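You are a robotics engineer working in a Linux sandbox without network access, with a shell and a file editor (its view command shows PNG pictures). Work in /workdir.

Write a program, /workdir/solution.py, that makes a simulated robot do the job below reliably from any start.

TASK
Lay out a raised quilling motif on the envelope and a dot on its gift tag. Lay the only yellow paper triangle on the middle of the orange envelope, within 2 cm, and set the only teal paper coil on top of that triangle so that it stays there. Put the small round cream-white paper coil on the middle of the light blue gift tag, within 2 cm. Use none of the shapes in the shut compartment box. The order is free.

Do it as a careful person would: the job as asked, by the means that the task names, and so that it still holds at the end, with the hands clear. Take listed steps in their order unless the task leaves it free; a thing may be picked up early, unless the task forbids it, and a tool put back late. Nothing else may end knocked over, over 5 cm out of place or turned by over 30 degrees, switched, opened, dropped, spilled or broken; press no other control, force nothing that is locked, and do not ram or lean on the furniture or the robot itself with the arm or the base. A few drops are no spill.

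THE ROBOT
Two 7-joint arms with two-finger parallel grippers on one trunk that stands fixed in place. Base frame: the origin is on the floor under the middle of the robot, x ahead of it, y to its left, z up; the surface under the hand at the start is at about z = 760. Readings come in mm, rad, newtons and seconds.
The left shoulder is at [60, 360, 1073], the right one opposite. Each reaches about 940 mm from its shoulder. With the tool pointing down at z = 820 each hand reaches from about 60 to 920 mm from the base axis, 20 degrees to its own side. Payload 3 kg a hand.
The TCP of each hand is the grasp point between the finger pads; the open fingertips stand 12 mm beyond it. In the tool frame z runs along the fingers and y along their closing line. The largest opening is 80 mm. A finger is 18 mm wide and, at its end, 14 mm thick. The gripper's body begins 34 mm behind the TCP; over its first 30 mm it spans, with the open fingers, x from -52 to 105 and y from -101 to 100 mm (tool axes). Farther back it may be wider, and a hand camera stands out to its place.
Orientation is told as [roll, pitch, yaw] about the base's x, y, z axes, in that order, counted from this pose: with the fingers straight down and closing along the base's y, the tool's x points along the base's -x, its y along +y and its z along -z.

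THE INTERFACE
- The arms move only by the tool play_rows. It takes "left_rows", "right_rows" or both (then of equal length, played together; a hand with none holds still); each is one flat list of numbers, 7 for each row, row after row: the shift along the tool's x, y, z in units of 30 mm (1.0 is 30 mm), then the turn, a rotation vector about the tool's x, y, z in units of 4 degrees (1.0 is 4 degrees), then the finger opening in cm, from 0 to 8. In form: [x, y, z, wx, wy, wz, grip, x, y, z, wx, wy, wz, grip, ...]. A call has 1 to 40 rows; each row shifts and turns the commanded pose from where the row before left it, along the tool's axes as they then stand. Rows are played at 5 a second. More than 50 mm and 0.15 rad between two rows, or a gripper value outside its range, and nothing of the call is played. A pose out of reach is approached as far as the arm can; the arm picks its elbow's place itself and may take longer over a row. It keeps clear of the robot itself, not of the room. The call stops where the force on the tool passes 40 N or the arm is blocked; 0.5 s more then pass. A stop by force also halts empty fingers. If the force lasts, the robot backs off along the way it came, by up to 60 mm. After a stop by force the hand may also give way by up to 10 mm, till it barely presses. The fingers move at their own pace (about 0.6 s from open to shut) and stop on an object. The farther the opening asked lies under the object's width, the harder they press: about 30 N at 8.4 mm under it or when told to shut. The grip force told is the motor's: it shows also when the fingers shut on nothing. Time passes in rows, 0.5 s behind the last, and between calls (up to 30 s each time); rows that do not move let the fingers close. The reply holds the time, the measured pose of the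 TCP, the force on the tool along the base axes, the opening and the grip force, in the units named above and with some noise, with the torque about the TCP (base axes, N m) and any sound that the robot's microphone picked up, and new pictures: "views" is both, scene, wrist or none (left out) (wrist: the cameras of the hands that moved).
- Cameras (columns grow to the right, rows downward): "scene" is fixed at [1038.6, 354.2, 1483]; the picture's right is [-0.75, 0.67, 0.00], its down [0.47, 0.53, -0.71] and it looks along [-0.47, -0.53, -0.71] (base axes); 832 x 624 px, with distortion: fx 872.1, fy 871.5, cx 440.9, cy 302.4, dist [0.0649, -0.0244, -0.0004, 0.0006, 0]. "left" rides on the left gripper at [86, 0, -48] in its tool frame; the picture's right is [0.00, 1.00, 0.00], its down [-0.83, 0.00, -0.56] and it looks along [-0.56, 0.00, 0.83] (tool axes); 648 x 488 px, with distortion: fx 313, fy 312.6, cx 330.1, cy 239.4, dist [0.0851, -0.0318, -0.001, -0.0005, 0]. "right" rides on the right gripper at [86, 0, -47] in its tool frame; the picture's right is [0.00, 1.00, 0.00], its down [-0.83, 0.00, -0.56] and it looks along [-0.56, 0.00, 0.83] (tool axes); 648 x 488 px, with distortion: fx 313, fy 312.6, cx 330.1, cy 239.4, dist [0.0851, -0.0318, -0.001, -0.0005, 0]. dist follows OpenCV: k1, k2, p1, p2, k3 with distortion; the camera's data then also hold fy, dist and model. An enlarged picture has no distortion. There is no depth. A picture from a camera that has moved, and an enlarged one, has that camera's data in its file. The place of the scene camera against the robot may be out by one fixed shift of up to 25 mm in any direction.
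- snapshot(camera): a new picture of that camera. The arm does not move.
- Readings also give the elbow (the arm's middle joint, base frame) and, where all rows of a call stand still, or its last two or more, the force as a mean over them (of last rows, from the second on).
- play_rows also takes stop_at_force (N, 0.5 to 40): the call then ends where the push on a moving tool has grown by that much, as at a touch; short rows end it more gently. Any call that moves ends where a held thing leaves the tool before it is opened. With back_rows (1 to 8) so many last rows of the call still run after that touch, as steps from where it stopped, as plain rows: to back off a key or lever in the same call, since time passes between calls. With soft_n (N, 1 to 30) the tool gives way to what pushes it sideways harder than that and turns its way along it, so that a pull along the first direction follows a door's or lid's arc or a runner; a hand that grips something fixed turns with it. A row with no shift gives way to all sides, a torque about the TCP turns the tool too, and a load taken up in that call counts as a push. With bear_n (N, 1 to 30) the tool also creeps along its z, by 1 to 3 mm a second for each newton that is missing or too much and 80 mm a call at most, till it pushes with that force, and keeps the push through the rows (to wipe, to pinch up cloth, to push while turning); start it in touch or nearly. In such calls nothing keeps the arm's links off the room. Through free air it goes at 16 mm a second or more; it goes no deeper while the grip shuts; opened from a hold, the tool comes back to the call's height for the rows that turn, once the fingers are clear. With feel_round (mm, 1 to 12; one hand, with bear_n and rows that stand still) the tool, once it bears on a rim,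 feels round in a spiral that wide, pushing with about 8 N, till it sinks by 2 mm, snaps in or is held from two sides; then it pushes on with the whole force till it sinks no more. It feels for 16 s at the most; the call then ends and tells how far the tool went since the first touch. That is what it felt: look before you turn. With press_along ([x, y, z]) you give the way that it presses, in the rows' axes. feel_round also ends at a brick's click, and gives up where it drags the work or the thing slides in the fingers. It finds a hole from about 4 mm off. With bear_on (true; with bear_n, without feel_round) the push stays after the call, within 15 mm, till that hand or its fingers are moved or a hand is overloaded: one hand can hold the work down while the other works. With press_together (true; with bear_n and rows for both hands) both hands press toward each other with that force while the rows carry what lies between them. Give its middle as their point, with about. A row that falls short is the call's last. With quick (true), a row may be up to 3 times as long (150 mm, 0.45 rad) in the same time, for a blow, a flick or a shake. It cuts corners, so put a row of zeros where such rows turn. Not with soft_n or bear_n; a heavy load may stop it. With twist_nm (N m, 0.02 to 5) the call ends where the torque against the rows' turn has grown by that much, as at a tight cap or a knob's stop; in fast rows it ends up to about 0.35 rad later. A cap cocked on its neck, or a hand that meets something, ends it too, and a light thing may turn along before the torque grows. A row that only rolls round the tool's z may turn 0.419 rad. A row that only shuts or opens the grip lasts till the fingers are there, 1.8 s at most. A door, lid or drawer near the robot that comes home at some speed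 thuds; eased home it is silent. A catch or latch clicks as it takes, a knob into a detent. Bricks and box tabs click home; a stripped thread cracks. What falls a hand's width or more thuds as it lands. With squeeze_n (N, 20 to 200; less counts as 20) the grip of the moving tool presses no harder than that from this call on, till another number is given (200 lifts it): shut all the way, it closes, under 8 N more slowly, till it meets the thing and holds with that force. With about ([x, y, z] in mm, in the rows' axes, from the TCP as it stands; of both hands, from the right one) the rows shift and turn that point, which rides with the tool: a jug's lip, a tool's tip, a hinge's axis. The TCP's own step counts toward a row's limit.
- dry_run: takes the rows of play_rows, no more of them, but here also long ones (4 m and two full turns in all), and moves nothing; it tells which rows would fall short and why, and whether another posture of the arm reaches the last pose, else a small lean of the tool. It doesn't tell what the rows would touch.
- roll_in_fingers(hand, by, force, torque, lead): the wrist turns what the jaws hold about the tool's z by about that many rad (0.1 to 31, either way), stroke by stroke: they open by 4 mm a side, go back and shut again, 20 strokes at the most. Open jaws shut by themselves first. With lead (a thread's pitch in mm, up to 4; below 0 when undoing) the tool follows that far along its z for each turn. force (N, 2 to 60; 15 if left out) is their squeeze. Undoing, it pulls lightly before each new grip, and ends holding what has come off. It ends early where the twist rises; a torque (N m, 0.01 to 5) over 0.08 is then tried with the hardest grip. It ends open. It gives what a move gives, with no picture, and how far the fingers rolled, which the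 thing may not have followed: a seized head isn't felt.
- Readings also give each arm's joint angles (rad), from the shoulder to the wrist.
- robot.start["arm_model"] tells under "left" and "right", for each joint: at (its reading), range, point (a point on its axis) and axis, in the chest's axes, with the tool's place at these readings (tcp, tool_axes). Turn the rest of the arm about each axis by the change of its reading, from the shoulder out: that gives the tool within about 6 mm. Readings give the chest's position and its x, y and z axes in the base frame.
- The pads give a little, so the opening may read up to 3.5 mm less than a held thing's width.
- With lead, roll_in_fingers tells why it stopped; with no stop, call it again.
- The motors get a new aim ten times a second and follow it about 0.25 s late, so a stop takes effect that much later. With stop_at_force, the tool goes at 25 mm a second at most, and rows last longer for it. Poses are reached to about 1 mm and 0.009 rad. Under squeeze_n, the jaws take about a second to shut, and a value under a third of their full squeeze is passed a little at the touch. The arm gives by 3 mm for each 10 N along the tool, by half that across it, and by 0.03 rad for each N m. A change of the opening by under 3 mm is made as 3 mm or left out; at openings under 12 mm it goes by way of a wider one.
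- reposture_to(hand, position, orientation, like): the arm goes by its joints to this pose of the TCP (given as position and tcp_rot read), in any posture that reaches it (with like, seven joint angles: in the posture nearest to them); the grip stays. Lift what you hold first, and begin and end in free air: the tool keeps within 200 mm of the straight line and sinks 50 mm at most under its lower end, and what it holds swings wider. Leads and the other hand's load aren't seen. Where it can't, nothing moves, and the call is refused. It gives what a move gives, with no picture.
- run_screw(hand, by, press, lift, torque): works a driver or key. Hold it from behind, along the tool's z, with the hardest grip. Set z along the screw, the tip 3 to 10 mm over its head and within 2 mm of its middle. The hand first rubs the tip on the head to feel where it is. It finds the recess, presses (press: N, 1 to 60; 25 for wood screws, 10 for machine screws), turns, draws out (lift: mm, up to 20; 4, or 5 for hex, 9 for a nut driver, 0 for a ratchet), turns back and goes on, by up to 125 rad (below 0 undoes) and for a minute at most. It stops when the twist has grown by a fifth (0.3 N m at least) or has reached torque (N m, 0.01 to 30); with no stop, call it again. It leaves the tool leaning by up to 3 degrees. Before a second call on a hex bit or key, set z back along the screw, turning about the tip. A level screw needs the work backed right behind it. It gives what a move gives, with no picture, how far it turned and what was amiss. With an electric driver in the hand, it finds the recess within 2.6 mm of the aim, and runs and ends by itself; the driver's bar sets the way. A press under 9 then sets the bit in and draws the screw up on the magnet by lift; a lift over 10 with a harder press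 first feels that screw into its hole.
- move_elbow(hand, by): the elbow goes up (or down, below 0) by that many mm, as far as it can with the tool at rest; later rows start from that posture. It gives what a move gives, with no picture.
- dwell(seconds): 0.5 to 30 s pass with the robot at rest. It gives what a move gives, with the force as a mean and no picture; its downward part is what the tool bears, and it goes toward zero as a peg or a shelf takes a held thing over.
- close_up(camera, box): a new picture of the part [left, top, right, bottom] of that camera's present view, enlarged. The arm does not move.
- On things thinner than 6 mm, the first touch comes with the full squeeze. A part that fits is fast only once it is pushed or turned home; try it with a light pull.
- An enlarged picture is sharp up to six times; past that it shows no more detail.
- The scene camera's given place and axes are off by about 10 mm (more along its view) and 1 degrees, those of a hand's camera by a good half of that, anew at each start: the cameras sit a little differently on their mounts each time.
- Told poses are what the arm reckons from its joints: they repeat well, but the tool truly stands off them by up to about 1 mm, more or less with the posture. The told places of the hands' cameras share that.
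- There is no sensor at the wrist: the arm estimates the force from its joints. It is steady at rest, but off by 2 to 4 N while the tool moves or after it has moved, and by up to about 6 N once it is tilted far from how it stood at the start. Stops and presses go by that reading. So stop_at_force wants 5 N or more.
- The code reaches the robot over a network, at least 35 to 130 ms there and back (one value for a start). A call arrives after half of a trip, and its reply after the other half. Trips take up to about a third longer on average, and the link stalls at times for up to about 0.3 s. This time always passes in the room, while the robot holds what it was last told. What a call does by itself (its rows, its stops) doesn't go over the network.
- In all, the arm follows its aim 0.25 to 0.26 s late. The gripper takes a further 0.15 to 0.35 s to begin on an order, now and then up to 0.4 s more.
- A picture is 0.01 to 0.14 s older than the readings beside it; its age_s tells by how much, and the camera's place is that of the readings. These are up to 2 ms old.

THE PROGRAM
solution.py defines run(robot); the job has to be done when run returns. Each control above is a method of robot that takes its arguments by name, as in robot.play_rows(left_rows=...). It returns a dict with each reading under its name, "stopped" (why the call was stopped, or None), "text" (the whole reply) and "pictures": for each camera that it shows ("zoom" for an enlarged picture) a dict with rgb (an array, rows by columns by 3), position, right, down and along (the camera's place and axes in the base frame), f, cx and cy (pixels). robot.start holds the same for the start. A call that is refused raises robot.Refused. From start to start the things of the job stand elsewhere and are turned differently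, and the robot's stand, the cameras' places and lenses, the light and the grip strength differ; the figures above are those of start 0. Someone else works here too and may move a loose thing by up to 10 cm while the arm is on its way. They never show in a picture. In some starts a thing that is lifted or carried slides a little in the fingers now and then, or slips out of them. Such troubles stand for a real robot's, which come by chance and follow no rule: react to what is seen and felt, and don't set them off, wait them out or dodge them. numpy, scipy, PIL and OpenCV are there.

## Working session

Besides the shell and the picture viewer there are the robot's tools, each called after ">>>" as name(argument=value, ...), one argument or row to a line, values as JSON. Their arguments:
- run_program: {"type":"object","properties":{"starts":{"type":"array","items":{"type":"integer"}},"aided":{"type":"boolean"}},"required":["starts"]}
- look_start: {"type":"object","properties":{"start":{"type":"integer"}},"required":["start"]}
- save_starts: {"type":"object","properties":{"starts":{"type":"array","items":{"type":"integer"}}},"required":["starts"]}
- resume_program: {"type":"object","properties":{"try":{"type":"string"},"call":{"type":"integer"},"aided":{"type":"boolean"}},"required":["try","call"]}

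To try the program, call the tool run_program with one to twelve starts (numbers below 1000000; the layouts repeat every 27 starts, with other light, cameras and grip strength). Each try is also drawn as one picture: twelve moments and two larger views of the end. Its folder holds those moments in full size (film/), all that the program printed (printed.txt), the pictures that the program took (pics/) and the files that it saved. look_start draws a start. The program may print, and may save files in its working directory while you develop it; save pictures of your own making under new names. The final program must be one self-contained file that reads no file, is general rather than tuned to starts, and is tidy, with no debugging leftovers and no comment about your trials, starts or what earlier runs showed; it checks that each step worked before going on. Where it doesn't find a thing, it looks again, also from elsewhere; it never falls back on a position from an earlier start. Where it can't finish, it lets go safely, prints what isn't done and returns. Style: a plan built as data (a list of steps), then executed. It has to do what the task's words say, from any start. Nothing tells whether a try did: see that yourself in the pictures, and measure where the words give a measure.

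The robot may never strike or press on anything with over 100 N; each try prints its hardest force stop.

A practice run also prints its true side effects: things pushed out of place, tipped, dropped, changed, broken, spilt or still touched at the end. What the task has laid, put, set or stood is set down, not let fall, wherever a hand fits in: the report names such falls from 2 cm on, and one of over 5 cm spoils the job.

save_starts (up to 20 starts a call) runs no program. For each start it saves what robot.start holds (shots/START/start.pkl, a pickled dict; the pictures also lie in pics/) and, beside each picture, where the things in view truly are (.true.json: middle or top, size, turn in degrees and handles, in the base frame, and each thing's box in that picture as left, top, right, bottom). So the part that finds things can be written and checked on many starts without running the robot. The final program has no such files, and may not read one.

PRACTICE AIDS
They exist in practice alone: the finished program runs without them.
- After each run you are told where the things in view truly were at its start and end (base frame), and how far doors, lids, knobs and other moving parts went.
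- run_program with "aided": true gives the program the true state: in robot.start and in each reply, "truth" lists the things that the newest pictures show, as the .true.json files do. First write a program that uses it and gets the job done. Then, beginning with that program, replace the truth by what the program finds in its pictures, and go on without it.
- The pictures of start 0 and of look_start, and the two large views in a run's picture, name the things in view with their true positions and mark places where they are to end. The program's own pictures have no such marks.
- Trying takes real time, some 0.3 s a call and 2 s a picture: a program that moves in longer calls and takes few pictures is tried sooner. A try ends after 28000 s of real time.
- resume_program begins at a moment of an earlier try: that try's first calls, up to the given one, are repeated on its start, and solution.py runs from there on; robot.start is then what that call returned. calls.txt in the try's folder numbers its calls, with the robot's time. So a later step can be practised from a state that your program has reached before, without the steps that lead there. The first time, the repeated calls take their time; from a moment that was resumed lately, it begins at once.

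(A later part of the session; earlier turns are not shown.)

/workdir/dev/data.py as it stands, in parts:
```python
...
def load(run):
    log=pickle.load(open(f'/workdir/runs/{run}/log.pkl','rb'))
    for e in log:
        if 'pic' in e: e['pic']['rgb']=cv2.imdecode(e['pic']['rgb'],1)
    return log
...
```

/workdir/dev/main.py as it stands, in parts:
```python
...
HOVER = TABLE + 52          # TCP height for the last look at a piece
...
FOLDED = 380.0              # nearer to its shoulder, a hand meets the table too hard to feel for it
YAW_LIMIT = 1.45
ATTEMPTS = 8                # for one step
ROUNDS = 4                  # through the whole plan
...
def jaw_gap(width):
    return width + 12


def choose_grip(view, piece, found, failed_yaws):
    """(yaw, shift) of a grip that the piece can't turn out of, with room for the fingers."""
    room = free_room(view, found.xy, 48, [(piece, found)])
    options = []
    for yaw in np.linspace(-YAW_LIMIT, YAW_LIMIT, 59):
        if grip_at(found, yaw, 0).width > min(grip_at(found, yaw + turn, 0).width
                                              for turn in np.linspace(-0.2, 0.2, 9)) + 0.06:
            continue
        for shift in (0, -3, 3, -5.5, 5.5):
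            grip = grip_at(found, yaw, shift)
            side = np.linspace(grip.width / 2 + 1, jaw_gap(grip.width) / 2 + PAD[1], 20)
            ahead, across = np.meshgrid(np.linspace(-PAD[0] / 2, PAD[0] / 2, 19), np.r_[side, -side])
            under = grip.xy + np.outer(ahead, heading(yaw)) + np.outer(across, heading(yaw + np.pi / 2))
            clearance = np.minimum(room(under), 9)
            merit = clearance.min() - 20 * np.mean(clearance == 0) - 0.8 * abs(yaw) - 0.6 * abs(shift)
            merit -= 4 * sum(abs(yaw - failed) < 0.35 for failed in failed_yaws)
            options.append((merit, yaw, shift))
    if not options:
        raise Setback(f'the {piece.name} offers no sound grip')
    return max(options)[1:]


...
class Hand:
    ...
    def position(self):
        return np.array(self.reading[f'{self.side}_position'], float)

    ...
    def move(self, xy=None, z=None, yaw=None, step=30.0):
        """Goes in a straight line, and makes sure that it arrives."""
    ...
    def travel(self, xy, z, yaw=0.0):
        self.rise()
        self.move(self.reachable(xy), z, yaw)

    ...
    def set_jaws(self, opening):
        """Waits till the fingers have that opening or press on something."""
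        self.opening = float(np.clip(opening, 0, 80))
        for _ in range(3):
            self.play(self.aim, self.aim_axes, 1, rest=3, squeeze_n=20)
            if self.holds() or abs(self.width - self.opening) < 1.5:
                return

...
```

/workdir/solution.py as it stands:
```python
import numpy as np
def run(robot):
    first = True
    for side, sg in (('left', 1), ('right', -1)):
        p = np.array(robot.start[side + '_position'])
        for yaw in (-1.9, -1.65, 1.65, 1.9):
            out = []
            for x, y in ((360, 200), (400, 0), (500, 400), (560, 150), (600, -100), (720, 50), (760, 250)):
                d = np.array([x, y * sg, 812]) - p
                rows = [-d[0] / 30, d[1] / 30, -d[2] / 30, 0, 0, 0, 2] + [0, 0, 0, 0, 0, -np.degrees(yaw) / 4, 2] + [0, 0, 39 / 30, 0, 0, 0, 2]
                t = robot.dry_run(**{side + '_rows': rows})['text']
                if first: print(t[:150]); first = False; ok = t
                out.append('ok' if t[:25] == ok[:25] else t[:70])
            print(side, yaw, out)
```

```bash
cd /workdir && cat -n dev/main.py | sed -n 480,940p
```

```text
   480	    @property
   481	    def axes(self):
   482	        return tool_axes(*self.reading[f'{self.side}_tcp_rot'])
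   483	
   484	    @property
   485	    def width(self):
   486	        return self.reading[f'{self.side}_gripper_width']
   487	
   488	    def reachable(self, xy):
   489	        """The place nearest to xy that the TCP reaches."""
   490	        arm = np.asarray(xy[:2], float) - self.shoulder
   491	        length = np.linalg.norm(arm)
   492	        return self.shoulder + arm * np.clip(length, *REACH) / length
   493	
   494	    def shortfall(self, xy):
   495	        return distance(xy, self.reachable(xy))
   496	
   497	    def holds(self):
   498	        return self.width > self.opening + 0.7 and self.reading[f'{self.side}_gripper_force'] > 1
   499	
   500	    def play(self, target, axes, step, rest, **options):
   501	        """Plays a straight move and `rest` still rows; returns why it was stopped, or None."""
   502	        shift = target - self.aim
   503	        turn = Rotation.from_matrix(self.aim_axes.T @ axes).as_rotvec()
   504	        count = int(max(np.linalg.norm(shift) / step, np.linalg.norm(turn) / 0.1)) + 1
   505	        rows, jaws = [], self.opening / 10
   506	        for index in range(count):
   507	            frame = self.aim_axes @ Rotation.from_rotvec(turn * index / count).as_matrix()
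   508	            rows.append([*(frame.T @ shift / count / 30), *(np.degrees(turn / count) / 4), jaws])
   509	        rows += [[0] * 6 + [jaws]] * rest
   510	        stopped = None
   511	        while rows and not stopped:
   512	            batch, rows = rows[:40], rows[40:]
   513	            self.reading = self.robot.play_rows(**{f'{self.side}_rows': np.ravel(batch).tolist()},
   514	                                                views='none', **options)
   515	            stopped = self.reading['stopped']
   516	        error = self.position - target
   517	        if stopped or np.linalg.norm(error) > 1.3:
   518	            self.aim, self.aim_axes = self.position, self.axes
   519	        else:
   520	            self.aim, self.aim_axes = target + error / 2, axes
   521	        if self.load and not self.holds():
   522	            self.recheck_load()
   523	        return stopped
   524	
   525	    def recheck_load(self):
   526	        """Lets the fingers settle; if the piece is gone, opens them so that nothing rides along."""
   527	        load, self.load = self.load, None
   528	        self.set_jaws(self.opening)
   529	        if not self.holds():
   530	            self.set_jaws(jaw_gap(load.piece.size[0]))
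   531	            raise Setback(f'the {load.piece.name} slipped out of the fingers')
   532	        self.load = load
   533	
   534	    def move(self, xy=None, z=None, yaw=None, step=30.0):
   535	        """Goes in a straight line, and makes sure that it arrives."""
   536	        target = np.array([*(self.aim[:2] if xy is None else xy[:2]), self.aim[2] if z is None else z])
   537	        axes = self.aim_axes if yaw is None else tool_axes(0, 0, yaw)
   538	        for _ in range(3):
   539	            stopped = self.play(target, axes, step, rest=2)
   540	            if stopped:
   541	                raise Setback(f'the {self.side} hand was stopped: {stopped}')
   542	            askew = Rotation.from_matrix(self.axes.T @ axes).magnitude()
   543	            if np.linalg.norm(self.position - target) < 1.5 and askew < 0.03:
   544	                return
   545	        if np.linalg.norm(self.position - target) > 4 or askew > 0.06:
   546	            raise Setback(f'the {self.side} hand does not reach {np.round(target)}')
   547	
   548	    def rise(self, z=CLEAR):
   549	        if self.position[2] < z - 2:
   550	            self.move(z=z, step=8)
   551	
   552	    def travel(self, xy, z, yaw=0.0):
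   553	        self.rise()
   554	        self.move(self.reachable(xy), z, yaw)
   555	
   556	    def park(self):
   557	        place = np.array(PARK) * [1, self.sign]
   558	        if distance(self.position, place) > 10:
   559	            self.rise(STUDY)
   560	            self.move(place, LOOKOUT, 0.0)
   561	
   562	    def carry(self, xy):
   563	        """Takes the held piece to xy, close above the table wherever the way is free."""
   564	        for goal, free in choose_route(self.load.room, self.reachable, self.aim[:2], self.reachable(xy)):
   565	            height = SKIM + self.load.hang if free else CLEAR
   566	            if abs(self.aim[2] - height) > 1.5:
   567	                self.move(z=height, step=6)
   568	            self.move(goal, height, 0.0, step=15)
   569	
   570	    def set_jaws(self, opening):
   571	        """Waits till the fingers have that opening or press on something."""
   572	        self.opening = float(np.clip(opening, 0, 80))
   573	        for _ in range(3):
   574	            self.play(self.aim, self.aim_axes, 1, rest=3, squeeze_n=20)
   575	            if self.holds() or abs(self.width - self.opening) < 1.5:
   576	                return
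   577	
   578	    def creep(self, lowest):
   579	        """Goes slowly down to that TCP height; returns the height of a contact on the way, or None.
   580	
   581	        The force reading is coarse, so a stop far above `lowest` has to repeat to count.
   582	        """
   583	        before = np.inf
   584	        while self.play(np.append(self.aim[:2], lowest), self.aim_axes, 0.5, rest=1, stop_at_force=5):
   585	            height = self.position[2]
   586	            if height < lowest + 5.2 or height > before - 0.7:
   587	                return height
   588	            before = height
   589	        return None
   590	
   591	    def touch_down(self, expected):
   592	        """Creeps to a contact that is expected at that TCP height; returns its height."""
   593	        height = self.creep(expected - 4)
   594	        if height is None:
   595	            raise Setback(f'the {self.side} hand felt nothing under it')
   596	        return height
   597	
   598	    def view(self, picture):
   599	        return View(picture, self.position, self.axes, self.mount, self.cast)
   600	
   601	    def look(self):
   602	        self.last_view = self.view(self.robot.snapshot(camera=self.side)['pictures'][self.side])
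   603	        return self.last_view
   604	
   605	    def look_at(self, point, half):
   606	        """An enlarged view that reaches `half` mm to each side of the point."""
   607	        lens = replace(self.last_view, mount=self.mount)
   608	        point = lens.tcp + lens.axes @ self.axes.T @ (np.asarray(point) - self.position)
   609	        size = np.array(lens.picture['rgb'].shape[1::-1])
   610	        reach = max(lens.picture['f'] * half / np.linalg.norm(point - lens.origin), size[0] / 12)
   611	        reach = np.minimum(reach * size / size[0], size / 2)
   612	        middle = np.clip(lens.project(point), reach, size - reach)
   613	        box = [int(edge) for edge in (*(middle - reach), *(middle + reach))]
   614	        return self.view(self.robot.close_up(camera=self.side, box=box)['pictures']['zoom'])
   615	
   616	
   617	# ---------------------------------------------------------------- the job
   618	
   619	class Job:
   620	    def __init__(self, robot):
   621	        self.hands = [Hand(robot, 'left'), Hand(robot, 'right')]
   622	        self.places = {}        # where each thing was last seen or let go
   623	        self.laid = set()       # pieces whose last move ended in setting them down
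   624	        self.approved = {}      # where each piece lay when its step was last seen to hold
   625	        self.undone = {step: 'it was not begun' for step in PLAN}
   626	
   627	    def use(self, hand):
   628	        """Makes room for the hand."""
   629	        for other in self.hands:
   630	            if other is not hand:
   631	                other.park()
   632	        return hand
   633	
   634	    def hand_for(self, *places):
   635	        """The hand that reaches the first place and, as far as it can, the others too."""
   636	        def effort(hand):
   637	            return (max(hand.shortfall(places[0]) - 4, 0),
   638	                    max(max(hand.shortfall(place) - 10, 0) for place in places),
   639	                    sum(distance(place, hand.shoulder) for place in places))
   640	        return min(self.hands, key=effort)
   641	
   642	    # Finding things
   643	
   644	    def overview(self, hand, x, y, yaw):
   645	        self.use(hand).travel((x, y * hand.sign), LOOKOUT, yaw * hand.sign)
   646	        return hand.look()
   647	
   648	    def survey(self):
   649	        """Notes roughly where the things of the plan are."""
   650	        views = []
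   651	        for hand in self.hands:
   652	            overviews = [self.overview(hand, *lookout) for lookout in LOOKOUTS[:2]]
   653	            hand.cast = colour_cast([view.picture for view in overviews])
   654	            views += [replace(view, cast=hand.cast) for view in overviews]
   655	        for thing in {thing for step in PLAN for thing in (step.piece, step.base)}:
   656	            places = [place for view in views for place in rough_places(view, thing)]
   657	            if places:
   658	                self.places[thing] = min(places, key=lambda place: place[0])[1]
   659	
   660	    def leads(self, thing, partner):
   661	        """Yields (place, yaw to look from): the last known place, then what a search turns up."""
   662	        last = self.places.get(thing)
   663	        hands = self.hands
   664	        if last is not None:
   665	            yield last, 0.0
   666	            hand = self.hand_for(last, *partner)
   667	            self.use(hand).travel(last + [20, 0], TABLE + 170)
   668	            for _, place in rough_places(hand.look(), thing)[:2]:
   669	                yield place, 0.0
   670	            hands = sorted(hands, key=lambda other: other is not hand)
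   671	        for lookouts in (LOOKOUTS[:3], LOOKOUTS[3:]):
   672	            for hand in hands:
   673	                for x, y, yaw in lookouts:
   674	                    for _, place in rough_places(self.overview(hand, x, y, yaw), thing)[:2]:
   675	                        yield place, yaw * hand.sign
   676	        if last is not None:
   677	            yield from ((last, yaw) for yaw in (-1.3, 1.3))
   678	
   679	    def locate(self, thing, goal=None):
   680	        """Returns the hand that has looked and what it measured; `goal` guides the choice of hand."""
   681	        partner = [] if goal is None else [goal]
   682	        tried = []
   683	        for place, yaw in self.leads(thing, partner):
   684	            repeats = sum(distance(place, xy) < 12 and abs(yaw - turn) < 0.5 for xy, turn in tried)
   685	            if repeats > 1:
   686	                continue
   687	            tried.append((place, yaw))
   688	            hand = self.hand_for(place, *partner)
   689	            if hand.shortfall(place) > 60:
   690	                continue
   691	            study = self.study_sheet if thing.shape == 'sheet' else self.study_piece
   692	            found = study(self.use(hand), thing, place, yaw)
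   693	            if found:
   694	                self.places[thing] = found.xy
   695	                return hand, found
   696	        self.places.pop(thing, None)
   697	        raise Impasse(f'the {thing.name} is nowhere to be seen')
   698	
   699	    def study_sheet(self, hand, sheet, place, yaw):
   700	        for _ in range(2):
   701	            hand.travel(place - 30 * heading(yaw), TABLE + 170, yaw)
   702	            found = [entry for entry in find_sheets(hand.look(), sheet)
   703	                     if distance(entry[1].xy, place) < 160]
   704	            if not found:
   705	                return None
   706	            _, sighting, whole = min(found, key=lambda entry: entry[0])
   707	            if whole:
   708	                return sighting
   709	            place = sighting.xy
   710	        return None
   711	
   712	    def study_piece(self, hand, piece, place, yaw):
   713	        hand.travel(place + 35 * heading(yaw), STUDY, yaw)
   714	        half = 30 if hand.calibrated else 42
   715	        found = examine(hand.look_at([*place, TABLE + piece.height], half), piece, place, half)
   716	        if found and not hand.calibrated:
   717	            return self.calibrate(hand, piece, found)
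   718	        return found
   719	
   720	    def calibrate(self, hand, piece, found):
   721	        """Views the piece from several poses to learn how the camera sits on the hand."""
   722	        poses = [((35, 0), STUDY, 0), ((0, 0), HOVER, 0.9), ((0, 0), HOVER, 0), ((0, 0), HOVER, -0.9),
   723	                 ((0, 35), STUDY + 50, 0), ((35, 0), STUDY, 0)]
   724	        views, points = [], []
   725	        for offset, z, yaw in poses:
   726	            hand.travel(found.xy + offset, z, yaw)
   727	            view = hand.look_at([*found.xy, found.floor + piece.height], 34)
   728	            seen = measure(view, piece, found.xy, 34, found.floor)
   729	            if seen is None:
   730	                return None
   731	            views.append(view)
   732	            points.append([*seen.xy, found.floor + piece.height])
   733	        mount, xy, disagreement = fit_mount(views, points)
   734	        if disagreement > 0.9:
   735	            return None
   736	        hand.mount, hand.calibrated = mount, True
   737	        return examine(replace(view, mount=mount), piece, xy, 24)
   738	
   739	    # Moving things
   740	
   741	    def scout(self, hand, start, end, known):
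   742	        """Looks across the way that a piece is to take; returns the free room there."""
   743	        middle = (start + end) / 2
   744	        yaw = 0.7 * (bearing(start, end) % np.pi - np.pi / 2)
   745	        hand.travel(middle - 30 * heading(yaw), LOOKOUT, yaw)
   746	        return free_room(hand.look(), middle, distance(start, end) / 2 + 110, known)
   747	
   748	    def pick(self, hand, piece, found, room, failed_yaws):
   749	        """Pinches the piece where it lies."""
   750	        hand.travel(found.xy + [20, 0], STUDY)
   751	        yaw, shift = choose_grip(hand.look(), piece, found, failed_yaws)
   752	        grip = grip_at(found, yaw, shift)
   753	        hand.set_jaws(jaw_gap(grip.width))
   754	        hand.travel(grip.xy, HOVER, yaw)
   755	        view = hand.look_at([*found.xy, found.floor + piece.height], 24)
   756	        seen = measure(view, piece, found.xy, 24, found.floor)
   757	        if seen is None or distance(seen.xy, found.xy) > 3:
   758	            raise Setback(f'the {piece.name} is no longer where it was')
   759	        grip = grip_at(seen, yaw, shift)
   760	        if hand.shortfall(grip.xy) > 8:
   761	            raise Setback(f'the {piece.name} is out of reach')
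   762	        failed_yaws.append(yaw)
   763	        self.laid.discard(piece)
   764	        contact = seen.floor + hand.tip
   765	        hand.move(grip.xy, contact + piece.height + 3, yaw, step=6)
   766	        if seen.floor < TABLE + TRIANGLE.height and distance(grip.xy, hand.shoulder) > FOLDED:
   767	            height = hand.touch_down(contact)
   768	        else:
   769	            height = hand.creep(contact + TIP_GAP + 0.3)
   770	        if height is not None:
   771	            if height > contact + 3:
   772	                raise Setback(f'a finger came down on something by the {piece.name}')
   773	            hand.tip = height - seen.floor
   774	            hand.move(grip.xy, height + TIP_GAP, step=2)
   775	        hand.set_jaws(grip.width - PINCH)
   776	        if not hand.holds() or hand.width > grip.width + 2.5:
   777	            hand.set_jaws(jaw_gap(grip.width))
   778	            raise Setback(f'the fingers did not close on the {piece.name}')
   779	        failed_yaws.pop()
   780	        offset = np.array([(seen.xy - hand.position[:2]) @ hand.axes[:2, 0],
   781	                           (seen.xy - grip.xy) @ hand.axes[:2, 1]])
   782	        hand.load = Load(piece, offset, hand.position[2] - seen.floor, seen.xy, room)
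   783	
   784	    def let_go(self, hand):
   785	        """Opens on a piece that has been set down, and lifts the fingers off it."""
   786	        piece, hand.load = hand.load.piece, None
   787	        hand.set_jaws(jaw_gap(hand.width))
   788	        self.laid.add(piece)
   789	        hand.rise()
   790	
   791	    def set_on_level(self, hand, xy, floor):
   792	        """Carries the held piece to xy and sets it down on the table or a sheet."""
   793	        load = hand.load
   794	        hand.carry(xy - tool_axes(0, 0, 0)[:2, :2] @ load.offset)
   795	        hand.move(z=floor + load.hang + 6.5, step=6)
   796	        if hand.touch_down(floor + load.hang) > floor + load.hang + 4:
   797	            raise Impasse(f'something lies where the {load.piece.name} is to go')
   798	        self.let_go(hand)
   799	
   800	    def set_on_piece(self, hand, base, target):
   801	        """Comes down beside the base, slides over it and centres the held coil by sight."""
   802	        load, top = hand.load, target.floor + base.height
   803	        over = top + load.hang + 5
   804	        hand.carry(min(target.xy + [[0, 34], [0, -34]],
   805	                       key=lambda beside: distance(beside, load.source) + 50 * hand.shortfall(beside)))
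   806	        hand.move(z=over, step=6)
   807	        seen = measure(hand.look_at([*target.xy, top], 28), base, target.xy, 28, target.floor)
   808	        if seen is None or distance(seen.xy, target.xy) > 6:
   809	            raise Setback(f'the {base.name} is no longer where it was')
   810	        held = self.held_place(hand, hand.position[2] - load.hang)
   811	        offset = hand.axes[:2, :2] @ load.offset if held is None else held - hand.position[:2]
   812	        for _ in range(4):
   813	            hand.move(seen.xy - offset, over, step=6)
   814	            hand.touch_down(top + load.hang)
   815	            held = self.held_place(hand, top)
   816	            if held is None or distance(held, seen.xy) < 1.5:
   817	                return self.let_go(hand)
   818	            offset = held - hand.position[:2]
   819	            hand.move(z=over, step=3)
   820	        raise Setback(f'the {load.piece.name} could not be centred')
   821	
   822	    def held_place(self, hand, floor):
   823	        """Middle of the held piece, given the height of its underside; None if it can't be made out."""
   824	        piece = hand.load.piece
   825	        view = hand.look_at([*hand.position[:2], floor + piece.height / 2], 24)
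   826	        seen = measure_footprint(view, piece, hand.position, 20, floor)
   827	        return seen and seen.xy
   828	
   829	    def pass_on(self, hand, goal):
   830	        """Sets the held piece down on a free spot short of a goal that only the other hand reaches."""
   831	        inwards = bearing(goal, hand.shoulder)
   832	        spots = hand.reachable(goal) + [depth * heading(inwards + turn)
   833	                                        for depth, turn in product((30, 60), (0, -0.9, 0.9))]
   834	        self.set_on_level(hand, spots[np.argmax(np.minimum(hand.load.room(spots), BERTH))], TABLE)
   835	
   836	    def put_back(self, hand):
   837	        """Sets the held piece down where it lay or, failing that, under the hand."""
   838	        load = hand.load
   839	        try:
   840	            self.set_on_level(hand, load.source, TABLE)
   841	        except Setback:
   842	            if hand.load:
   843	                hand.creep(TABLE + load.hang)
   844	                self.let_go(hand)
   845	
   846	    def carry_out(self, step, failed_yaws):
   847	        """Moves the step's piece onto its base."""
   848	        hand, found = self.locate(step.piece, self.places.get(step.base))
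   849	        _, target = self.locate(step.base, found.xy)
   850	        if distance(target.xy, self.approved.get(step.base, target.xy)) > 5:
   851	            raise Impasse(f'the {step.base.name} has been moved since it was laid')
   852	        known = [(step.piece, found), (step.base, target)]
   853	        room = self.scout(self.use(hand), found.xy, hand.reachable(target.xy), known)
   854	        try:
   855	            self.pick(hand, step.piece, found, room, failed_yaws)
   856	            if hand.shortfall(target.xy) > (step.within - 3 if step.base.shape == 'sheet' else 8):
   857	                self.pass_on(hand, target.xy)
   858	            elif step.base.shape == 'sheet':
   859	                self.set_on_level(hand, target.xy, target.floor + step.base.height)
   860	            else:
   861	                self.set_on_piece(hand, step.base, target)
   862	        finally:
   863	            if hand.load:
   864	                self.put_back(hand)
   865	            self.places[step.piece] = hand.position[:2]
   866	
   867	    # Running the plan
   868	
   869	    def fault(self, step):
   870	        """What is still wrong with the step's result, or None."""
   871	        if step.piece not in self.laid:
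   872	            return 'it has not been set down there'
   873	        _, found = self.locate(step.piece, self.places.get(step.base))
   874	        _, base = self.locate(step.base, found.xy)
   875	        off = distance(found.xy, base.xy)
   876	        if off > step.within:
   877	            return f'the {step.piece.name} lies {off:.0f} mm from the middle of the {step.base.name}'
   878	        if found.floor < base.floor + step.base.height - 2:
   879	            return f'the {step.piece.name} is not on top of the {step.base.name}'
   880	        return None
   881	
   882	    def perform(self, step):
   883	        """Works on the step until its result is seen to hold; returns whether it held at once."""
   884	        failed_yaws = []
   885	        for attempt in range(ATTEMPTS + 1):
   886	            try:
   887	                fault = self.fault(step)
   888	                if fault is None:
   889	                    self.undone.pop(step, None)
   890	                    self.approved[step.piece] = self.places[step.piece]
   891	                    return attempt == 0
   892	                self.undone[step] = fault
   893	                if step.piece in self.laid:
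   894	                    print(f'Checked: {fault}.')
   895	                if attempt < ATTEMPTS:
   896	                    self.carry_out(step, failed_yaws)
   897	            except Setback as setback:
   898	                print(f'Setback: {setback}.')
   899	                self.undone[step] = str(setback)
   900	                if isinstance(setback, Impasse):
   901	                    break
   902	        return False
   903	
   904	    def execute(self):
   905	        """Goes through the plan until, in one pass, every step is found to hold."""
   906	        for _ in range(ROUNDS):
   907	            settled = True
   908	            for step in PLAN:
   909	                if any(earlier.piece is step.base for earlier in self.undone):
   910	                    self.undone[step] = f'the {step.base.name} is not in its place'
   911	                else:
   912	                    settled &= self.perform(step)
   913	            if settled:
   914	                return
   915	
   916	    def withdraw(self):
   917	        """Leaves both hands empty and clear of the table."""
   918	        for hand in self.hands:
   919	            try:
   920	                if hand.load:
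   921	                    self.put_back(hand)
   922	                hand.park()
   923	            except (Setback, hand.robot.Refused) as trouble:
   924	                print(f'The {hand.side} hand could not be parked: {trouble}.')
   925	
   926	
   927	def run(robot):
   928	    job = Job(robot)
   929	    try:
   930	        job.survey()
   931	        job.execute()
   932	    except (Setback, robot.Refused) as trouble:
   933	        print(f'Had to stop: {trouble}.')
   934	    job.withdraw()
   935	    for step, reason in job.undone.items():
   936	        print(f'Not done: {step.piece.name} on the {step.base.name}, as {reason}.')
   937	    if not job.undone:
   938	        print('Done: the motif is on the envelope and the dot is on the tag.')
```

```bash
cd /workdir && python3 - <<'EOF'
p='dev/main.py'
s=open(p).read()
s=s.replace("YAW_LIMIT = 1.45\n","YAW_LIMIT = 1.65            # over a quarter turn, so that every closing line is on offer\n")
s=s.replace("np.linspace(-YAW_LIMIT, YAW_LIMIT, 59)","np.linspace(-YAW_LIMIT, YAW_LIMIT, 67)")
old='''        """Opens on a piece that has been set down, and lifts the fingers off it."""
        piece, hand.load = hand.load.piece, None
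        hand.set_jaws(jaw_gap(hand.width))
'''
new='''        """Eases the pressure on a piece that has been set down, opens and lifts the fingers off it."""
        piece, hand.load = hand.load.piece, None
        hand.move(z=hand.position[2] + 0.8)
        hand.set_jaws(jaw_gap(hand.width))
'''
assert old in s
s=s.replace(old,new)
old='''        hand.set_jaws(jaw_gap(grip.width))
        hand.travel(grip.xy, HOVER, yaw)
        view = hand.look_at'''
assert old in s
open(p,'w').write(s)
EOF
diff dev/good_032.py dev/main.py; cp dev/main.py solution.py; python3 -m pyflakes solution.py; awk '{ if (length($0) > 110) print FILENAME": "FNR": "length($0) }' solution.py; python3 -c "import solution"
```

```text
32c32
< YAW_LIMIT = 1.45
---
> YAW_LIMIT = 1.65            # over a quarter turn, so that every closing line is on offer
401c401
<     for yaw in np.linspace(-YAW_LIMIT, YAW_LIMIT, 59):
---
>     for yaw in np.linspace(-YAW_LIMIT, YAW_LIMIT, 67):
785c785
<         """Opens on a piece that has been set down, and lifts the fingers off it."""
---
>         """Eases the pressure on a piece that has been set down, opens and lifts the fingers off it."""
786a787
>         hand.move(z=hand.position[2] + 0.8)
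python3.13: No module named pyflakes
```

>>> run_program(
  starts=[210,211,212,213,214,215,216,217,218,219,220,221],
)

```text
start 210: the program ran to its end; ended at 264 s after 149 calls; force stops 0; side effects: none; picture: runs/036_start210/film.png
truly, at the start (base frame, mm): quilled triangle middle [560.0, 124.0, 762.0], turned 169.0 degrees; gift envelope middle [700.0, 0.0, 760.0], turned -91.0 degrees; quilled coil middle [562.0, 17.0, 762.0], turned 32.0 degrees; quilled coil middle [501.0, -117.0, 762.0], turned 13.0 degrees; gift tag middle [706.0, -170.0, 760.0], turned -88.0 degrees; craft glue tip cap middle [670.0, -300.0, 767.0], turned -90.0 degrees; craft glue bottle middle [628.0, -65.0, 772.0], turned -20.0 degrees; quilled triangle middle [671.0, 143.0, 762.0], turned -90.0 degrees; orange envelope flap middle [699.0, -84.0, 760.0], turned to -0.0 degrees (shut 0.0, open 178.0); tweezer leg middle [664.0, 394.0, 765.0], turned to -0.0 degrees (shut 0.0, open 6.0); orange envelope end middle [699.0, -74.0, 761.0], turned to -0.6 degrees (shut 0.0, open 70.0); gift tag middle [740.0, -400.0, 760.0], turned -82.0 degrees; craft glue nozzle middle [643.0, -22.0, 772.0], turned -20.0 degrees; craft tweezers middle [670.0, 394.0, 765.0], turned -78.0 degrees; orange envelope end middle [701.0, 74.0, 760.0], turned to 0.1 degrees (shut 0.0, open 70.0); quilled triangle middle [773.0, 367.0, 766.0], turned -90.0 degrees
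truly, at the end (base frame, mm): quilled triangle middle [700.0, 0.0, 764.0], turned 157.0 degrees; gift envelope middle [700.0, 0.0, 760.0], turned -91.0 degrees; quilled coil middle [701.0, -1.0, 769.0], turned 32.0 degrees; quilled coil middle [706.0, -171.0, 763.0], turned 10.0 degrees; gift tag middle [706.0, -170.0, 760.0], turned -88.0 degrees; green envelope end middle [646.0, -579.0, 760.0], turned to 0.1 degrees (shut 0.0, open 70.0); craft glue tip cap middle [670.0, -300.0, 767.0], turned -90.0 degrees; gift tag middle [740.0, -400.0, 760.0], turned -82.0 degrees; gift envelope middle [720.0, -575.0, 760.0], turned 3.0 degrees; green envelope end middle [794.0, -571.0, 761.0], turned to -0.6 degrees (shut 0.0, open 70.0); quilled triangle middle [671.0, 143.0, 762.0], turned -90.0 degrees
truly, parts that move: orange envelope flap turns from 0 (shut) to 178 (open) degrees: -0 at the start, -0 to -0 on the way, -0 at the end; tweezer leg turns from 0 (shut) to 6 (open) degrees: -0 at the start, -0 to -0 on the way, -0 at the end; orange envelope end turns from 0 (shut) to 70 (open) degrees: -0.6 at the start, -1.1 to -0.5 on the way, -0.6 at the end; orange envelope end turns from 0 (shut) to 70 (open) degrees: 0.1 at the start, 0 to 0.1 on the way, 0.1 at the end; orange envelope end turns from 0 (shut) to 70 (open) degrees: 0.1 at the start, -0.6 to 0.1 on the way, -0.6 at the end; green envelope end turns from 0 (shut) to 70 (open) degrees: 0.1 at the start, 0.1 to 0.1 on the way, 0.1 at the end; green envelope end turns from 0 (shut) to 70 (open) degrees: 0.1 at the start, 0.1 to 0.1 on the way, 0.1 at the end; green envelope end turns from 0 (shut) to 70 (open) degrees: -0.6 at the start, -0.6 to -0.6 on the way, -0.6 at the end
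Done: the motif is on the envelope and the dot is on the tag.

start 211: the program ran to its end; ended at 319 s after 185 calls; force stops 0; side effects: none; picture: runs/036_start211/film.png
truly, at the start (base frame, mm): quilled triangle middle [563.0, 112.0, 762.0], turned -130.0 degrees; gift envelope middle [750.0, 50.0, 760.0], turned -91.0 degrees; quilled coil middle [603.0, 209.0, 762.0], turned 122.0 degrees; quilled coil middle [456.0, -141.0, 762.0], turned -10.0 degrees; gift tag middle [673.0, -161.0, 760.0], turned 173.0 degrees; quilled triangle middle [721.0, 193.0, 762.0], turned -90.0 degrees; tweezer leg middle [714.0, 444.0, 765.0], turned to -0.0 degrees (shut 0.0, open 6.0); craft glue bottle middle [678.0, -15.0, 772.0], turned -20.0 degrees; craft glue tip cap middle [720.0, -250.0, 767.0], turned -90.0 degrees; craft tweezers middle [720.0, 444.0, 765.0], turned -78.0 degrees; orange envelope end middle [751.0, 124.0, 760.0], turned to 0.1 degrees (shut 0.0, open 70.0); craft glue nozzle middle [693.0, 28.0, 772.0], turned -20.0 degrees; orange envelope flap middle [749.0, -34.0, 760.0], turned to -0.0 degrees (shut 0.0, open 178.0); orange envelope end middle [749.0, -24.0, 761.0], turned to -0.6 degrees (shut 0.0, open 70.0); quilled triangle middle [848.0, 415.0, 766.0], turned -90.0 degrees; quilled triangle middle [823.0, 96.0, 762.0], turned -90.0 degrees
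truly, at the end (base frame, mm): quilled triangle middle [749.0, 50.0, 764.0], turned 159.0 degrees; gift envelope middle [751.0, 50.0, 760.0], turned -91.0 degrees; quilled coil middle [751.0, 50.0, 769.0], turned 122.0 degrees; quilled coil middle [674.0, -162.0, 763.0], turned -5.0 degrees; gift tag middle [673.0, -161.0, 760.0], turned 173.0 degrees; green envelope end middle [696.0, -529.0, 760.0], turned to 0.1 degrees (shut 0.0, open 70.0); gift envelope middle [770.0, -525.0, 760.0], turned 3.0 degrees; craft glue tip cap middle [720.0, -250.0, 767.0], turned -90.0 degrees; gift tag middle [790.0, -350.0, 760.0], turned -82.0 degrees; quilled triangle middle [721.0, 193.0, 762.0], turned -90.0 degrees
truly, parts that move: tweezer leg turns from 0 (shut) to 6 (open) degrees: -0 at the start, -0 to -0 on the way, -0 at the end; orange envelope end turns from 0 (shut) to 70 (open) degrees: 0.1 at the start, 0 to 0.1 on the way, 0.1 at the end; orange envelope flap turns from 0 (shut) to 178 (open) degrees: -0 at the start, -0 to -0 on the way, -0 at the end; orange envelope end turns from 0 (shut) to 70 (open) degrees: -0.6 at the start, -0.6 to -0.6 on the way, -0.6 at the end; orange envelope end turns from 0 (shut) to 70 (open) degrees: 0.1 at the start, -0.6 to 0.1 on the way, -0.6 at the end; green envelope end turns from 0 (shut) to 70 (open) degrees: 0.1 at the start, 0.1 to 0.1 on the way, 0.1 at the end; orange envelope end turns from 0 (shut) to 70 (open) degrees: -1.1 at the start, -1.1 to -0.5 on the way, -0.6 at the end
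Setback: the yellow triangle has been moved since it was laid.
Checked: the yellow triangle lies 67 mm from the middle of the orange envelope.
Done: the motif is on the envelope and the dot is on the tag.

start 212: the program ran to its end; ended at 246 s after 135 calls; force stops 0; side effects: none; picture: runs/036_start212/film.png
truly, at the start (base frame, mm): quilled triangle middle [530.0, 208.0, 762.0], turned -90.0 degrees; gift envelope middle [650.0, 50.0, 760.0], turned -91.0 degrees; quilled coil middle [556.0, 252.0, 762.0], turned -115.0 degrees; quilled coil middle [390.0, -112.0, 762.0], turned 73.0 degrees; gift tag middle [581.0, -163.0, 760.0], turned 42.0 degrees; quilled triangle middle [621.0, 193.0, 762.0], turned -90.0 degrees; craft glue tip cap middle [620.0, -250.0, 767.0], turned -90.0 degrees; orange envelope end middle [651.0, 124.0, 760.0], turned to 0.1 degrees (shut 0.0, open 70.0); craft glue nozzle middle [593.0, 28.0, 772.0], turned -20.0 degrees; craft glue bottle middle [578.0, -15.0, 772.0], turned -20.0 degrees; gift tag middle [690.0, -350.0, 760.0], turned -82.0 degrees; quilled triangle middle [703.0, 66.0, 762.0], turned -90.0 degrees; quilled triangle middle [724.0, 95.0, 762.0], turned -90.0 degrees; orange envelope flap middle [649.0, -34.0, 760.0], turned to -0.0 degrees (shut 0.0, open 178.0); orange envelope end middle [649.0, -24.0, 761.0], turned to -0.6 degrees (shut 0.0, open 70.0); quilled triangle middle [744.0, 78.0, 762.0], turned -90.0 degrees
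truly, at the end (base frame, mm): quilled triangle middle [653.0, 49.0, 764.0], turned -24.0 degrees; gift envelope middle [650.0, 50.0, 760.0], turned -91.0 degrees; quilled coil middle [651.0, 50.0, 769.0], turned -115.0 degrees; quilled coil middle [581.0, -163.0, 763.0], turned 72.0 degrees; gift tag middle [581.0, -163.0, 760.0], turned 42.0 degrees; green envelope end middle [596.0, -529.0, 760.0], turned to 0.1 degrees (shut 0.0, open 70.0); gift envelope middle [670.0, -525.0, 760.0], turned 3.0 degrees; craft glue tip cap middle [620.0, -250.0, 767.0], turned -90.0 degrees; gift tag middle [690.0, -350.0, 760.0], turned -82.0 degrees; green envelope end middle [744.0, -521.0, 761.0], turned to -0.6 degrees (shut 0.0, open 70.0); quilled triangle middle [621.0, 193.0, 762.0], turned -90.0 degrees; compartment box middle [772.0, 495.0, 772.0], turned -90.0 degrees
truly, parts that move: orange envelope end turns from 0 (shut) to 70 (open) degrees: 0.1 at the start, 0 to 0.1 on the way, 0.1 at the end; orange envelope flap turns from 0 (shut) to 178 (open) degrees: -0 at the start, -0 to -0 on the way, -0 at the end; orange envelope end turns from 0 (shut) to 70 (open) degrees: -0.6 at the start, -1.1 to -0.5 on the way, -0.6 at the end; green envelope end turns from 0 (shut) to 70 (open) degrees: 0.1 at the start, 0.1 to 0.1 on the way, 0.1 at the end; green envelope end turns from 0 (shut) to 70 (open) degrees: 0.1 at the start, 0.1 to 0.1 on the way, 0.1 at the end; orange envelope end turns from 0 (shut) to 70 (open) degrees: 0.1 at the start, -0.6 to 0.1 on the way, -0.6 at the end; green envelope end turns from 0 (shut) to 70 (open) degrees: -0.6 at the start, -0.6 to -0.6 on the way, -0.6 at the end; tweezer leg turns from 0 (shut) to 6 (open) degrees: -0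 at the start, -0 to -0 on the way, -0 at the end
Done: the motif is on the envelope and the dot is on the tag.

start 213: the program ran to its end; ended at 292 s after 154 calls; force stops 0; side effects: none; picture: runs/036_start213/film.png
truly, at the start (base frame, mm): quilled triangle middle [516.0, 90.0, 762.0], turned -83.0 degrees; gift envelope middle [750.0, 0.0, 760.0], turned -91.0 degrees; quilled coil middle [620.0, 33.0, 762.0], turned -40.0 degrees; quilled coil middle [600.0, -69.0, 762.0], turned 21.0 degrees; gift tag middle [755.0, -196.0, 760.0], turned -46.0 degrees; quilled triangle middle [721.0, 143.0, 762.0], turned -90.0 degrees; craft glue bottle middle [678.0, -65.0, 772.0], turned -20.0 degrees; craft glue tip cap middle [720.0, -300.0, 767.0], turned -90.0 degrees; tweezer leg middle [714.0, 394.0, 765.0], turned to -0.0 degrees (shut 0.0, open 6.0); craft tweezers middle [720.0, 394.0, 765.0], turned -78.0 degrees; orange envelope end middle [751.0, 74.0, 760.0], turned to 0.1 degrees (shut 0.0, open 70.0); craft glue nozzle middle [693.0, -22.0, 772.0], turned -20.0 degrees; orange envelope flap middle [749.0, -84.0, 760.0], turned to -0.0 degrees (shut 0.0, open 178.0); orange envelope end middle [749.0, -74.0, 761.0], turned to -0.6 degrees (shut 0.0, open 70.0); quilled triangle middle [823.0, 367.0, 766.0], turned -90.0 degrees; quilled triangle middle [825.0, 394.0, 766.0], turned -90.0 degrees
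truly, at the end (base frame, mm): quilled triangle middle [751.0, -1.0, 764.0], turned -25.0 degrees; gift envelope middle [750.0, 0.0, 760.0], turned -91.0 degrees; quilled coil middle [749.0, -1.0, 769.0], turned -42.0 degrees; quilled coil middle [754.0, -195.0, 763.0], turned 22.0 degrees; gift tag middle [755.0, -196.0, 760.0], turned -46.0 degrees; tweezer leg middle [714.0, 394.0, 765.0], turned to -0.0 degrees (shut 0.0, open 6.0); craft tweezers middle [720.0, 394.0, 765.0], turned -78.0 degrees; green envelope end middle [696.0, -579.0, 760.0], turned to 0.1 degrees (shut 0.0, open 70.0); craft glue tip cap middle [720.0, -300.0, 767.0], turned -90.0 degrees; felt pen middle [726.0, 613.0, 765.0], turned -16.0 degrees; gift envelope middle [770.0, -575.0, 760.0], turned 3.0 degrees; gift tag middle [790.0, -400.0, 760.0], turned -82.0 degrees; pen cap middle [778.0, 598.0, 765.0], turned -16.0 degrees; quilled triangle middle [827.0, 458.0, 766.0], turned -90.0 degrees; quilled triangle middle [825.0, 394.0, 766.0], turned -90.0 degrees; quilled triangle middle [824.0, 521.0, 766.0], turned -90.0 degrees
truly, parts that move: tweezer leg turns from 0 (shut) to 6 (open) degrees: -0 at the start, -0 to -0 on the way, -0 at the end; orange envelope end turns from 0 (shut) to 70 (open) degrees: 0.1 at the start, 0 to 0.1 on the way, 0.1 at the end; orange envelope flap turns from 0 (shut) to 178 (open) degrees: -0 at the start, -0 to -0 on the way, -0 at the end; orange envelope end turns from 0 (shut) to 70 (open) degrees: -0.6 at the start, -1.1 to -0.5 on the way, -0.6 at the end; orange envelope end turns from 0 (shut) to 70 (open) degrees: 0.1 at the start, -0.6 to 0.1 on the way, -0.6 at the end; green envelope end turns from 0 (shut) to 70 (open) degrees: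 0.1 at the start, 0.1 to 0.1 on the way, 0.1 at the end
Done: the motif is on the envelope and the dot is on the tag.

start 214: the program ran to its end; ended at 264 s after 149 calls; force stops 0; side effects: none; picture: runs/036_start214/film.png
truly, at the start (base frame, mm): quilled triangle middle [368.0, 110.0, 762.0], turned -176.0 degrees; gift envelope middle [650.0, 50.0, 760.0], turned -91.0 degrees; quilled coil middle [464.0, 102.0, 762.0], turned 115.0 degrees; quilled coil middle [405.0, -90.0, 762.0], turned -138.0 degrees; gift tag middle [637.0, -122.0, 760.0], turned 161.0 degrees; craft glue tip cap middle [620.0, -250.0, 767.0], turned -90.0 degrees; craft glue bottle middle [578.0, -15.0, 772.0], turned -20.0 degrees; orange envelope flap middle [649.0, -34.0, 760.0], turned to -0.0 degrees (shut 0.0, open 178.0); orange envelope end middle [649.0, -24.0, 761.0], turned to -0.6 degrees (shut 0.0, open 70.0); craft glue nozzle middle [593.0, 28.0, 772.0], turned -20.0 degrees; quilled triangle middle [621.0, 193.0, 762.0], turned -90.0 degrees; tweezer leg middle [614.0, 444.0, 765.0], turned to -0.0 degrees (shut 0.0, open 6.0); craft tweezers middle [620.0, 444.0, 765.0], turned -78.0 degrees; gift tag middle [690.0, -350.0, 760.0], turned -82.0 degrees; orange envelope end middle [651.0, 124.0, 760.0], turned to 0.1 degrees (shut 0.0, open 70.0); quilled triangle middle [724.0, 417.0, 766.0], turned -90.0 degrees
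truly, at the end (base frame, mm): quilled triangle middle [649.0, 50.0, 764.0], turned 158.0 degrees; gift envelope middle [650.0, 50.0, 760.0], turned -91.0 degrees; quilled coil middle [650.0, 50.0, 769.0], turned 115.0 degrees; quilled coil middle [636.0, -123.0, 763.0], turned -130.0 degrees; gift tag middle [637.0, -122.0, 760.0], turned 161.0 degrees; green envelope end middle [596.0, -529.0, 760.0], turned to 0.1 degrees (shut 0.0, open 70.0); gift envelope middle [670.0, -525.0, 760.0], turned 3.0 degrees; craft glue tip cap middle [620.0, -250.0, 767.0], turned -90.0 degrees; gift tag middle [690.0, -350.0, 760.0], turned -82.0 degrees; green envelope end middle [744.0, -521.0, 761.0], turned to -0.6 degrees (shut 0.0, open 70.0); compartment box lid middle [768.0, 495.0, 783.0], turned to -0.0 degrees (shut 0.0, open 115.0); quilled triangle middle [621.0, 193.0, 762.0], turned -90.0 degrees; compartment box middle [772.0, 495.0, 772.0], turned -90.0 degrees; quilled coil middle [786.0, 578.0, 766.0], turned -90.0 degrees; quilled coil middle [812.0, 505.0, 766.0], turned -90.0 degrees; quilled coil middle [812.0, 574.0, 766.0], turned -90.0 degrees
truly, parts that move: orange envelope flap turns from 0 (shut) to 178 (open) degrees: -0 at the start, -0 to -0 on the way, -0 at the end; orange envelope end turns from 0 (shut) to 70 (open) degrees: -0.6 at the start, -1.1 to -0.5 on the way, -0.6 at the end; tweezer leg turns from 0 (shut) to 6 (open) degrees: -0 at the start, -0 to -0 on the way, -0 at the end; orange envelope end turns from 0 (shut) to 70 (open) degrees: 0.1 at the start, 0 to 0.1 on the way, 0.1 at the end; green envelope end turns from 0 (shut) to 70 (open) degrees: 0.1 at the start, 0.1 to 0.1 on the way, 0.1 at the end; orange envelope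 end turns from 0 (shut) to 70 (open) degrees: 0.1 at the start, -0.6 to 0.1 on the way, -0.6 at the end; green envelope end turns from 0 (shut) to 70 (open) degrees: 0.1 at the start, 0.1 to 0.1 on the way, 0.1 at the end; green envelope end turns from 0 (shut) to 70 (open) degrees: -0.6 at the start, -0.6 to -0.6 on the way, -0.6 at the end
Done: the motif is on the envelope and the dot is on the tag.

start 215: the program ran to its end; ended at 257 s after 142 calls; force stops 0; side effects: none; picture: runs/036_start215/film.png
truly, at the start (base frame, mm): quilled triangle middle [425.0, 163.0, 762.0], turned 57.0 degrees; gift envelope middle [650.0, 0.0, 760.0], turned -91.0 degrees; quilled coil middle [500.0, 50.0, 762.0], turned -90.0 degrees; quilled coil middle [433.0, -120.0, 762.0], turned 49.0 degrees; gift tag middle [718.0, -201.0, 760.0], turned -34.0 degrees; craft glue tip cap middle [620.0, -300.0, 767.0], turned -90.0 degrees; gift tag middle [690.0, -400.0, 760.0], turned -82.0 degrees; quilled triangle middle [621.0, 143.0, 762.0], turned -90.0 degrees; tweezer leg middle [614.0, 394.0, 765.0], turned to -0.0 degrees (shut 0.0, open 6.0); orange envelope end middle [651.0, 74.0, 760.0], turned to 0.1 degrees (shut 0.0, open 70.0); craft tweezers middle [620.0, 394.0, 765.0], turned -78.0 degrees; craft glue bottle middle [578.0, -65.0, 772.0], turned -20.0 degrees; green envelope end middle [596.0, -579.0, 760.0], turned to 0.1 degrees (shut 0.0, open 70.0); craft glue nozzle middle [593.0, -22.0, 772.0], turned -20.0 degrees; orange envelope flap middle [649.0, -84.0, 760.0], turned to -0.0 degrees (shut 0.0, open 178.0); gift envelope middle [670.0, -575.0, 760.0], turned 3.0 degrees
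truly, at the end (base frame, mm): quilled triangle middle [648.0, -2.0, 764.0], turned -23.0 degrees; gift envelope middle [650.0, 0.0, 760.0], turned -91.0 degrees; quilled coil middle [646.0, -1.0, 769.0], turned -90.0 degrees; quilled coil middle [719.0, -201.0, 763.0], turned 49.0 degrees; gift tag middle [718.0, -201.0, 760.0], turned -34.0 degrees; green envelope end middle [596.0, -579.0, 760.0], turned to 0.1 degrees (shut 0.0, open 70.0); craft glue tip cap middle [620.0, -300.0, 767.0], turned -90.0 degrees; gift tag middle [690.0, -400.0, 760.0], turned -82.0 degrees; gift envelope middle [670.0, -575.0, 760.0], turned 3.0 degrees; green envelope end middle [744.0, -571.0, 761.0], turned to -0.6 degrees (shut 0.0, open 70.0); compartment box middle [772.0, 445.0, 772.0], turned -90.0 degrees; quilled triangle middle [621.0, 143.0, 762.0], turned -90.0 degrees
truly, parts that move: tweezer leg turns from 0 (shut) to 6 (open) degrees: -0 at the start, -0 to -0 on the way, -0 at the end; orange envelope end turns from 0 (shut) to 70 (open) degrees: 0.1 at the start, -0.6 to 0.1 on the way, -0.6 at the end; green envelope end turns from 0 (shut) to 70 (open) degrees: 0.1 at the start, 0.1 to 0.1 on the way, 0.1 at the end; orange envelope flap turns from 0 (shut) to 178 (open) degrees: -0 at the start, -0 to -0 on the way, -0 at the end; green envelope end turns from 0 (shut) to 70 (open) degrees: 0.1 at the start, 0.1 to 0.1 on the way, 0.1 at the end; green envelope end turns from 0 (shut) to 70 (open) degrees: -0.6 at the start, -0.6 to -0.6 on the way, -0.6 at the end; orange envelope end turns from 0 (shut) to 70 (open) degrees: -0.6 at the start, -1.1 to -0.5 on the way, -0.6 at the end; orange envelope end turns from 0 (shut) to 70 (open) degrees: 0.1 at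 the start, 0 to 0.1 on the way, 0.1 at the end
Done: the motif is on the envelope and the dot is on the tag.

start 216: the program ran to its end; ended at 282 s after 159 calls; force stops 0; side effects: none; picture: runs/036_start216/film.png
truly, at the start (base frame, mm): quilled triangle middle [614.0, 137.0, 762.0], turned -5.0 degrees; gift envelope middle [750.0, 0.0, 760.0], turned -91.0 degrees; quilled coil middle [641.0, 157.0, 762.0], turned -110.0 degrees; quilled coil middle [570.0, -100.0, 762.0], turned -90.0 degrees; gift tag middle [803.0, -181.0, 760.0], turned 131.0 degrees; craft glue tip cap middle [720.0, -300.0, 767.0], turned -90.0 degrees; craft glue bottle middle [678.0, -65.0, 772.0], turned -20.0 degrees; tweezer leg middle [714.0, 394.0, 765.0], turned to -0.0 degrees (shut 0.0, open 6.0); craft tweezers middle [720.0, 394.0, 765.0], turned -78.0 degrees; quilled triangle middle [721.0, 143.0, 762.0], turned -90.0 degrees; orange envelope flap middle [749.0, -84.0, 760.0], turned to -0.0 degrees (shut 0.0, open 178.0); craft glue nozzle middle [693.0, -22.0, 772.0], turned -20.0 degrees; orange envelope end middle [749.0, -74.0, 761.0], turned to -0.6 degrees (shut 0.0, open 70.0); quilled triangle middle [823.0, 367.0, 766.0], turned -90.0 degrees; quilled triangle middle [825.0, 394.0, 766.0], turned -90.0 degrees; gift tag middle [790.0, -400.0, 760.0], turned -82.0 degrees
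truly, at the end (base frame, mm): quilled triangle middle [752.0, -2.0, 764.0], turned -22.0 degrees; gift envelope middle [750.0, 0.0, 760.0], turned -91.0 degrees; quilled coil middle [750.0, -2.0, 769.0], turned -109.0 degrees; quilled coil middle [803.0, -181.0, 763.0], turned -114.0 degrees; gift tag middle [803.0, -181.0, 760.0], turned 131.0 degrees; craft tweezers middle [720.0, 394.0, 765.0], turned -78.0 degrees; green envelope end middle [696.0, -579.0, 760.0], turned to 0.1 degrees (shut 0.0, open 70.0); craft glue tip cap middle [720.0, -300.0, 767.0], turned -90.0 degrees; gift envelope middle [770.0, -575.0, 760.0], turned 3.0 degrees; gift tag middle [790.0, -400.0, 760.0], turned -82.0 degrees
truly, parts that move: tweezer leg turns from 0 (shut) to 6 (open) degrees: -0 at the start, -0 to -0 on the way, -0 at the end; orange envelope flap turns from 0 (shut) to 178 (open) degrees: -0 at the start, -0 to -0 on the way, -0 at the end; orange envelope end turns from 0 (shut) to 70 (open) degrees: -0.6 at the start, -0.6 to 0.1 on the way, -0.6 at the end; green envelope end turns from 0 (shut) to 70 (open) degrees: 0.1 at the start, 0.1 to 0.1 on the way, 0.1 at the end; orange envelope end turns from 0 (shut) to 70 (open) degrees: -0.6 at the start, -0.6 to -0.6 on the way, -0.6 at the end; orange envelope end turns from 0 (shut) to 70 (open) degrees: 0.1 at the start, 0 to 0.1 on the way, 0.1 at the end; orange envelope end turns from 0 (shut) to 70 (open) degrees: -1.1 at the start, -1.1 to -0.5 on the way, -0.6 at the end
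Done: the motif is on the envelope and the dot is on the tag.

start 217: the program ran to its end; ended at 253 s after 143 calls; force stops 0; side effects: none; picture: runs/036_start217/film.png
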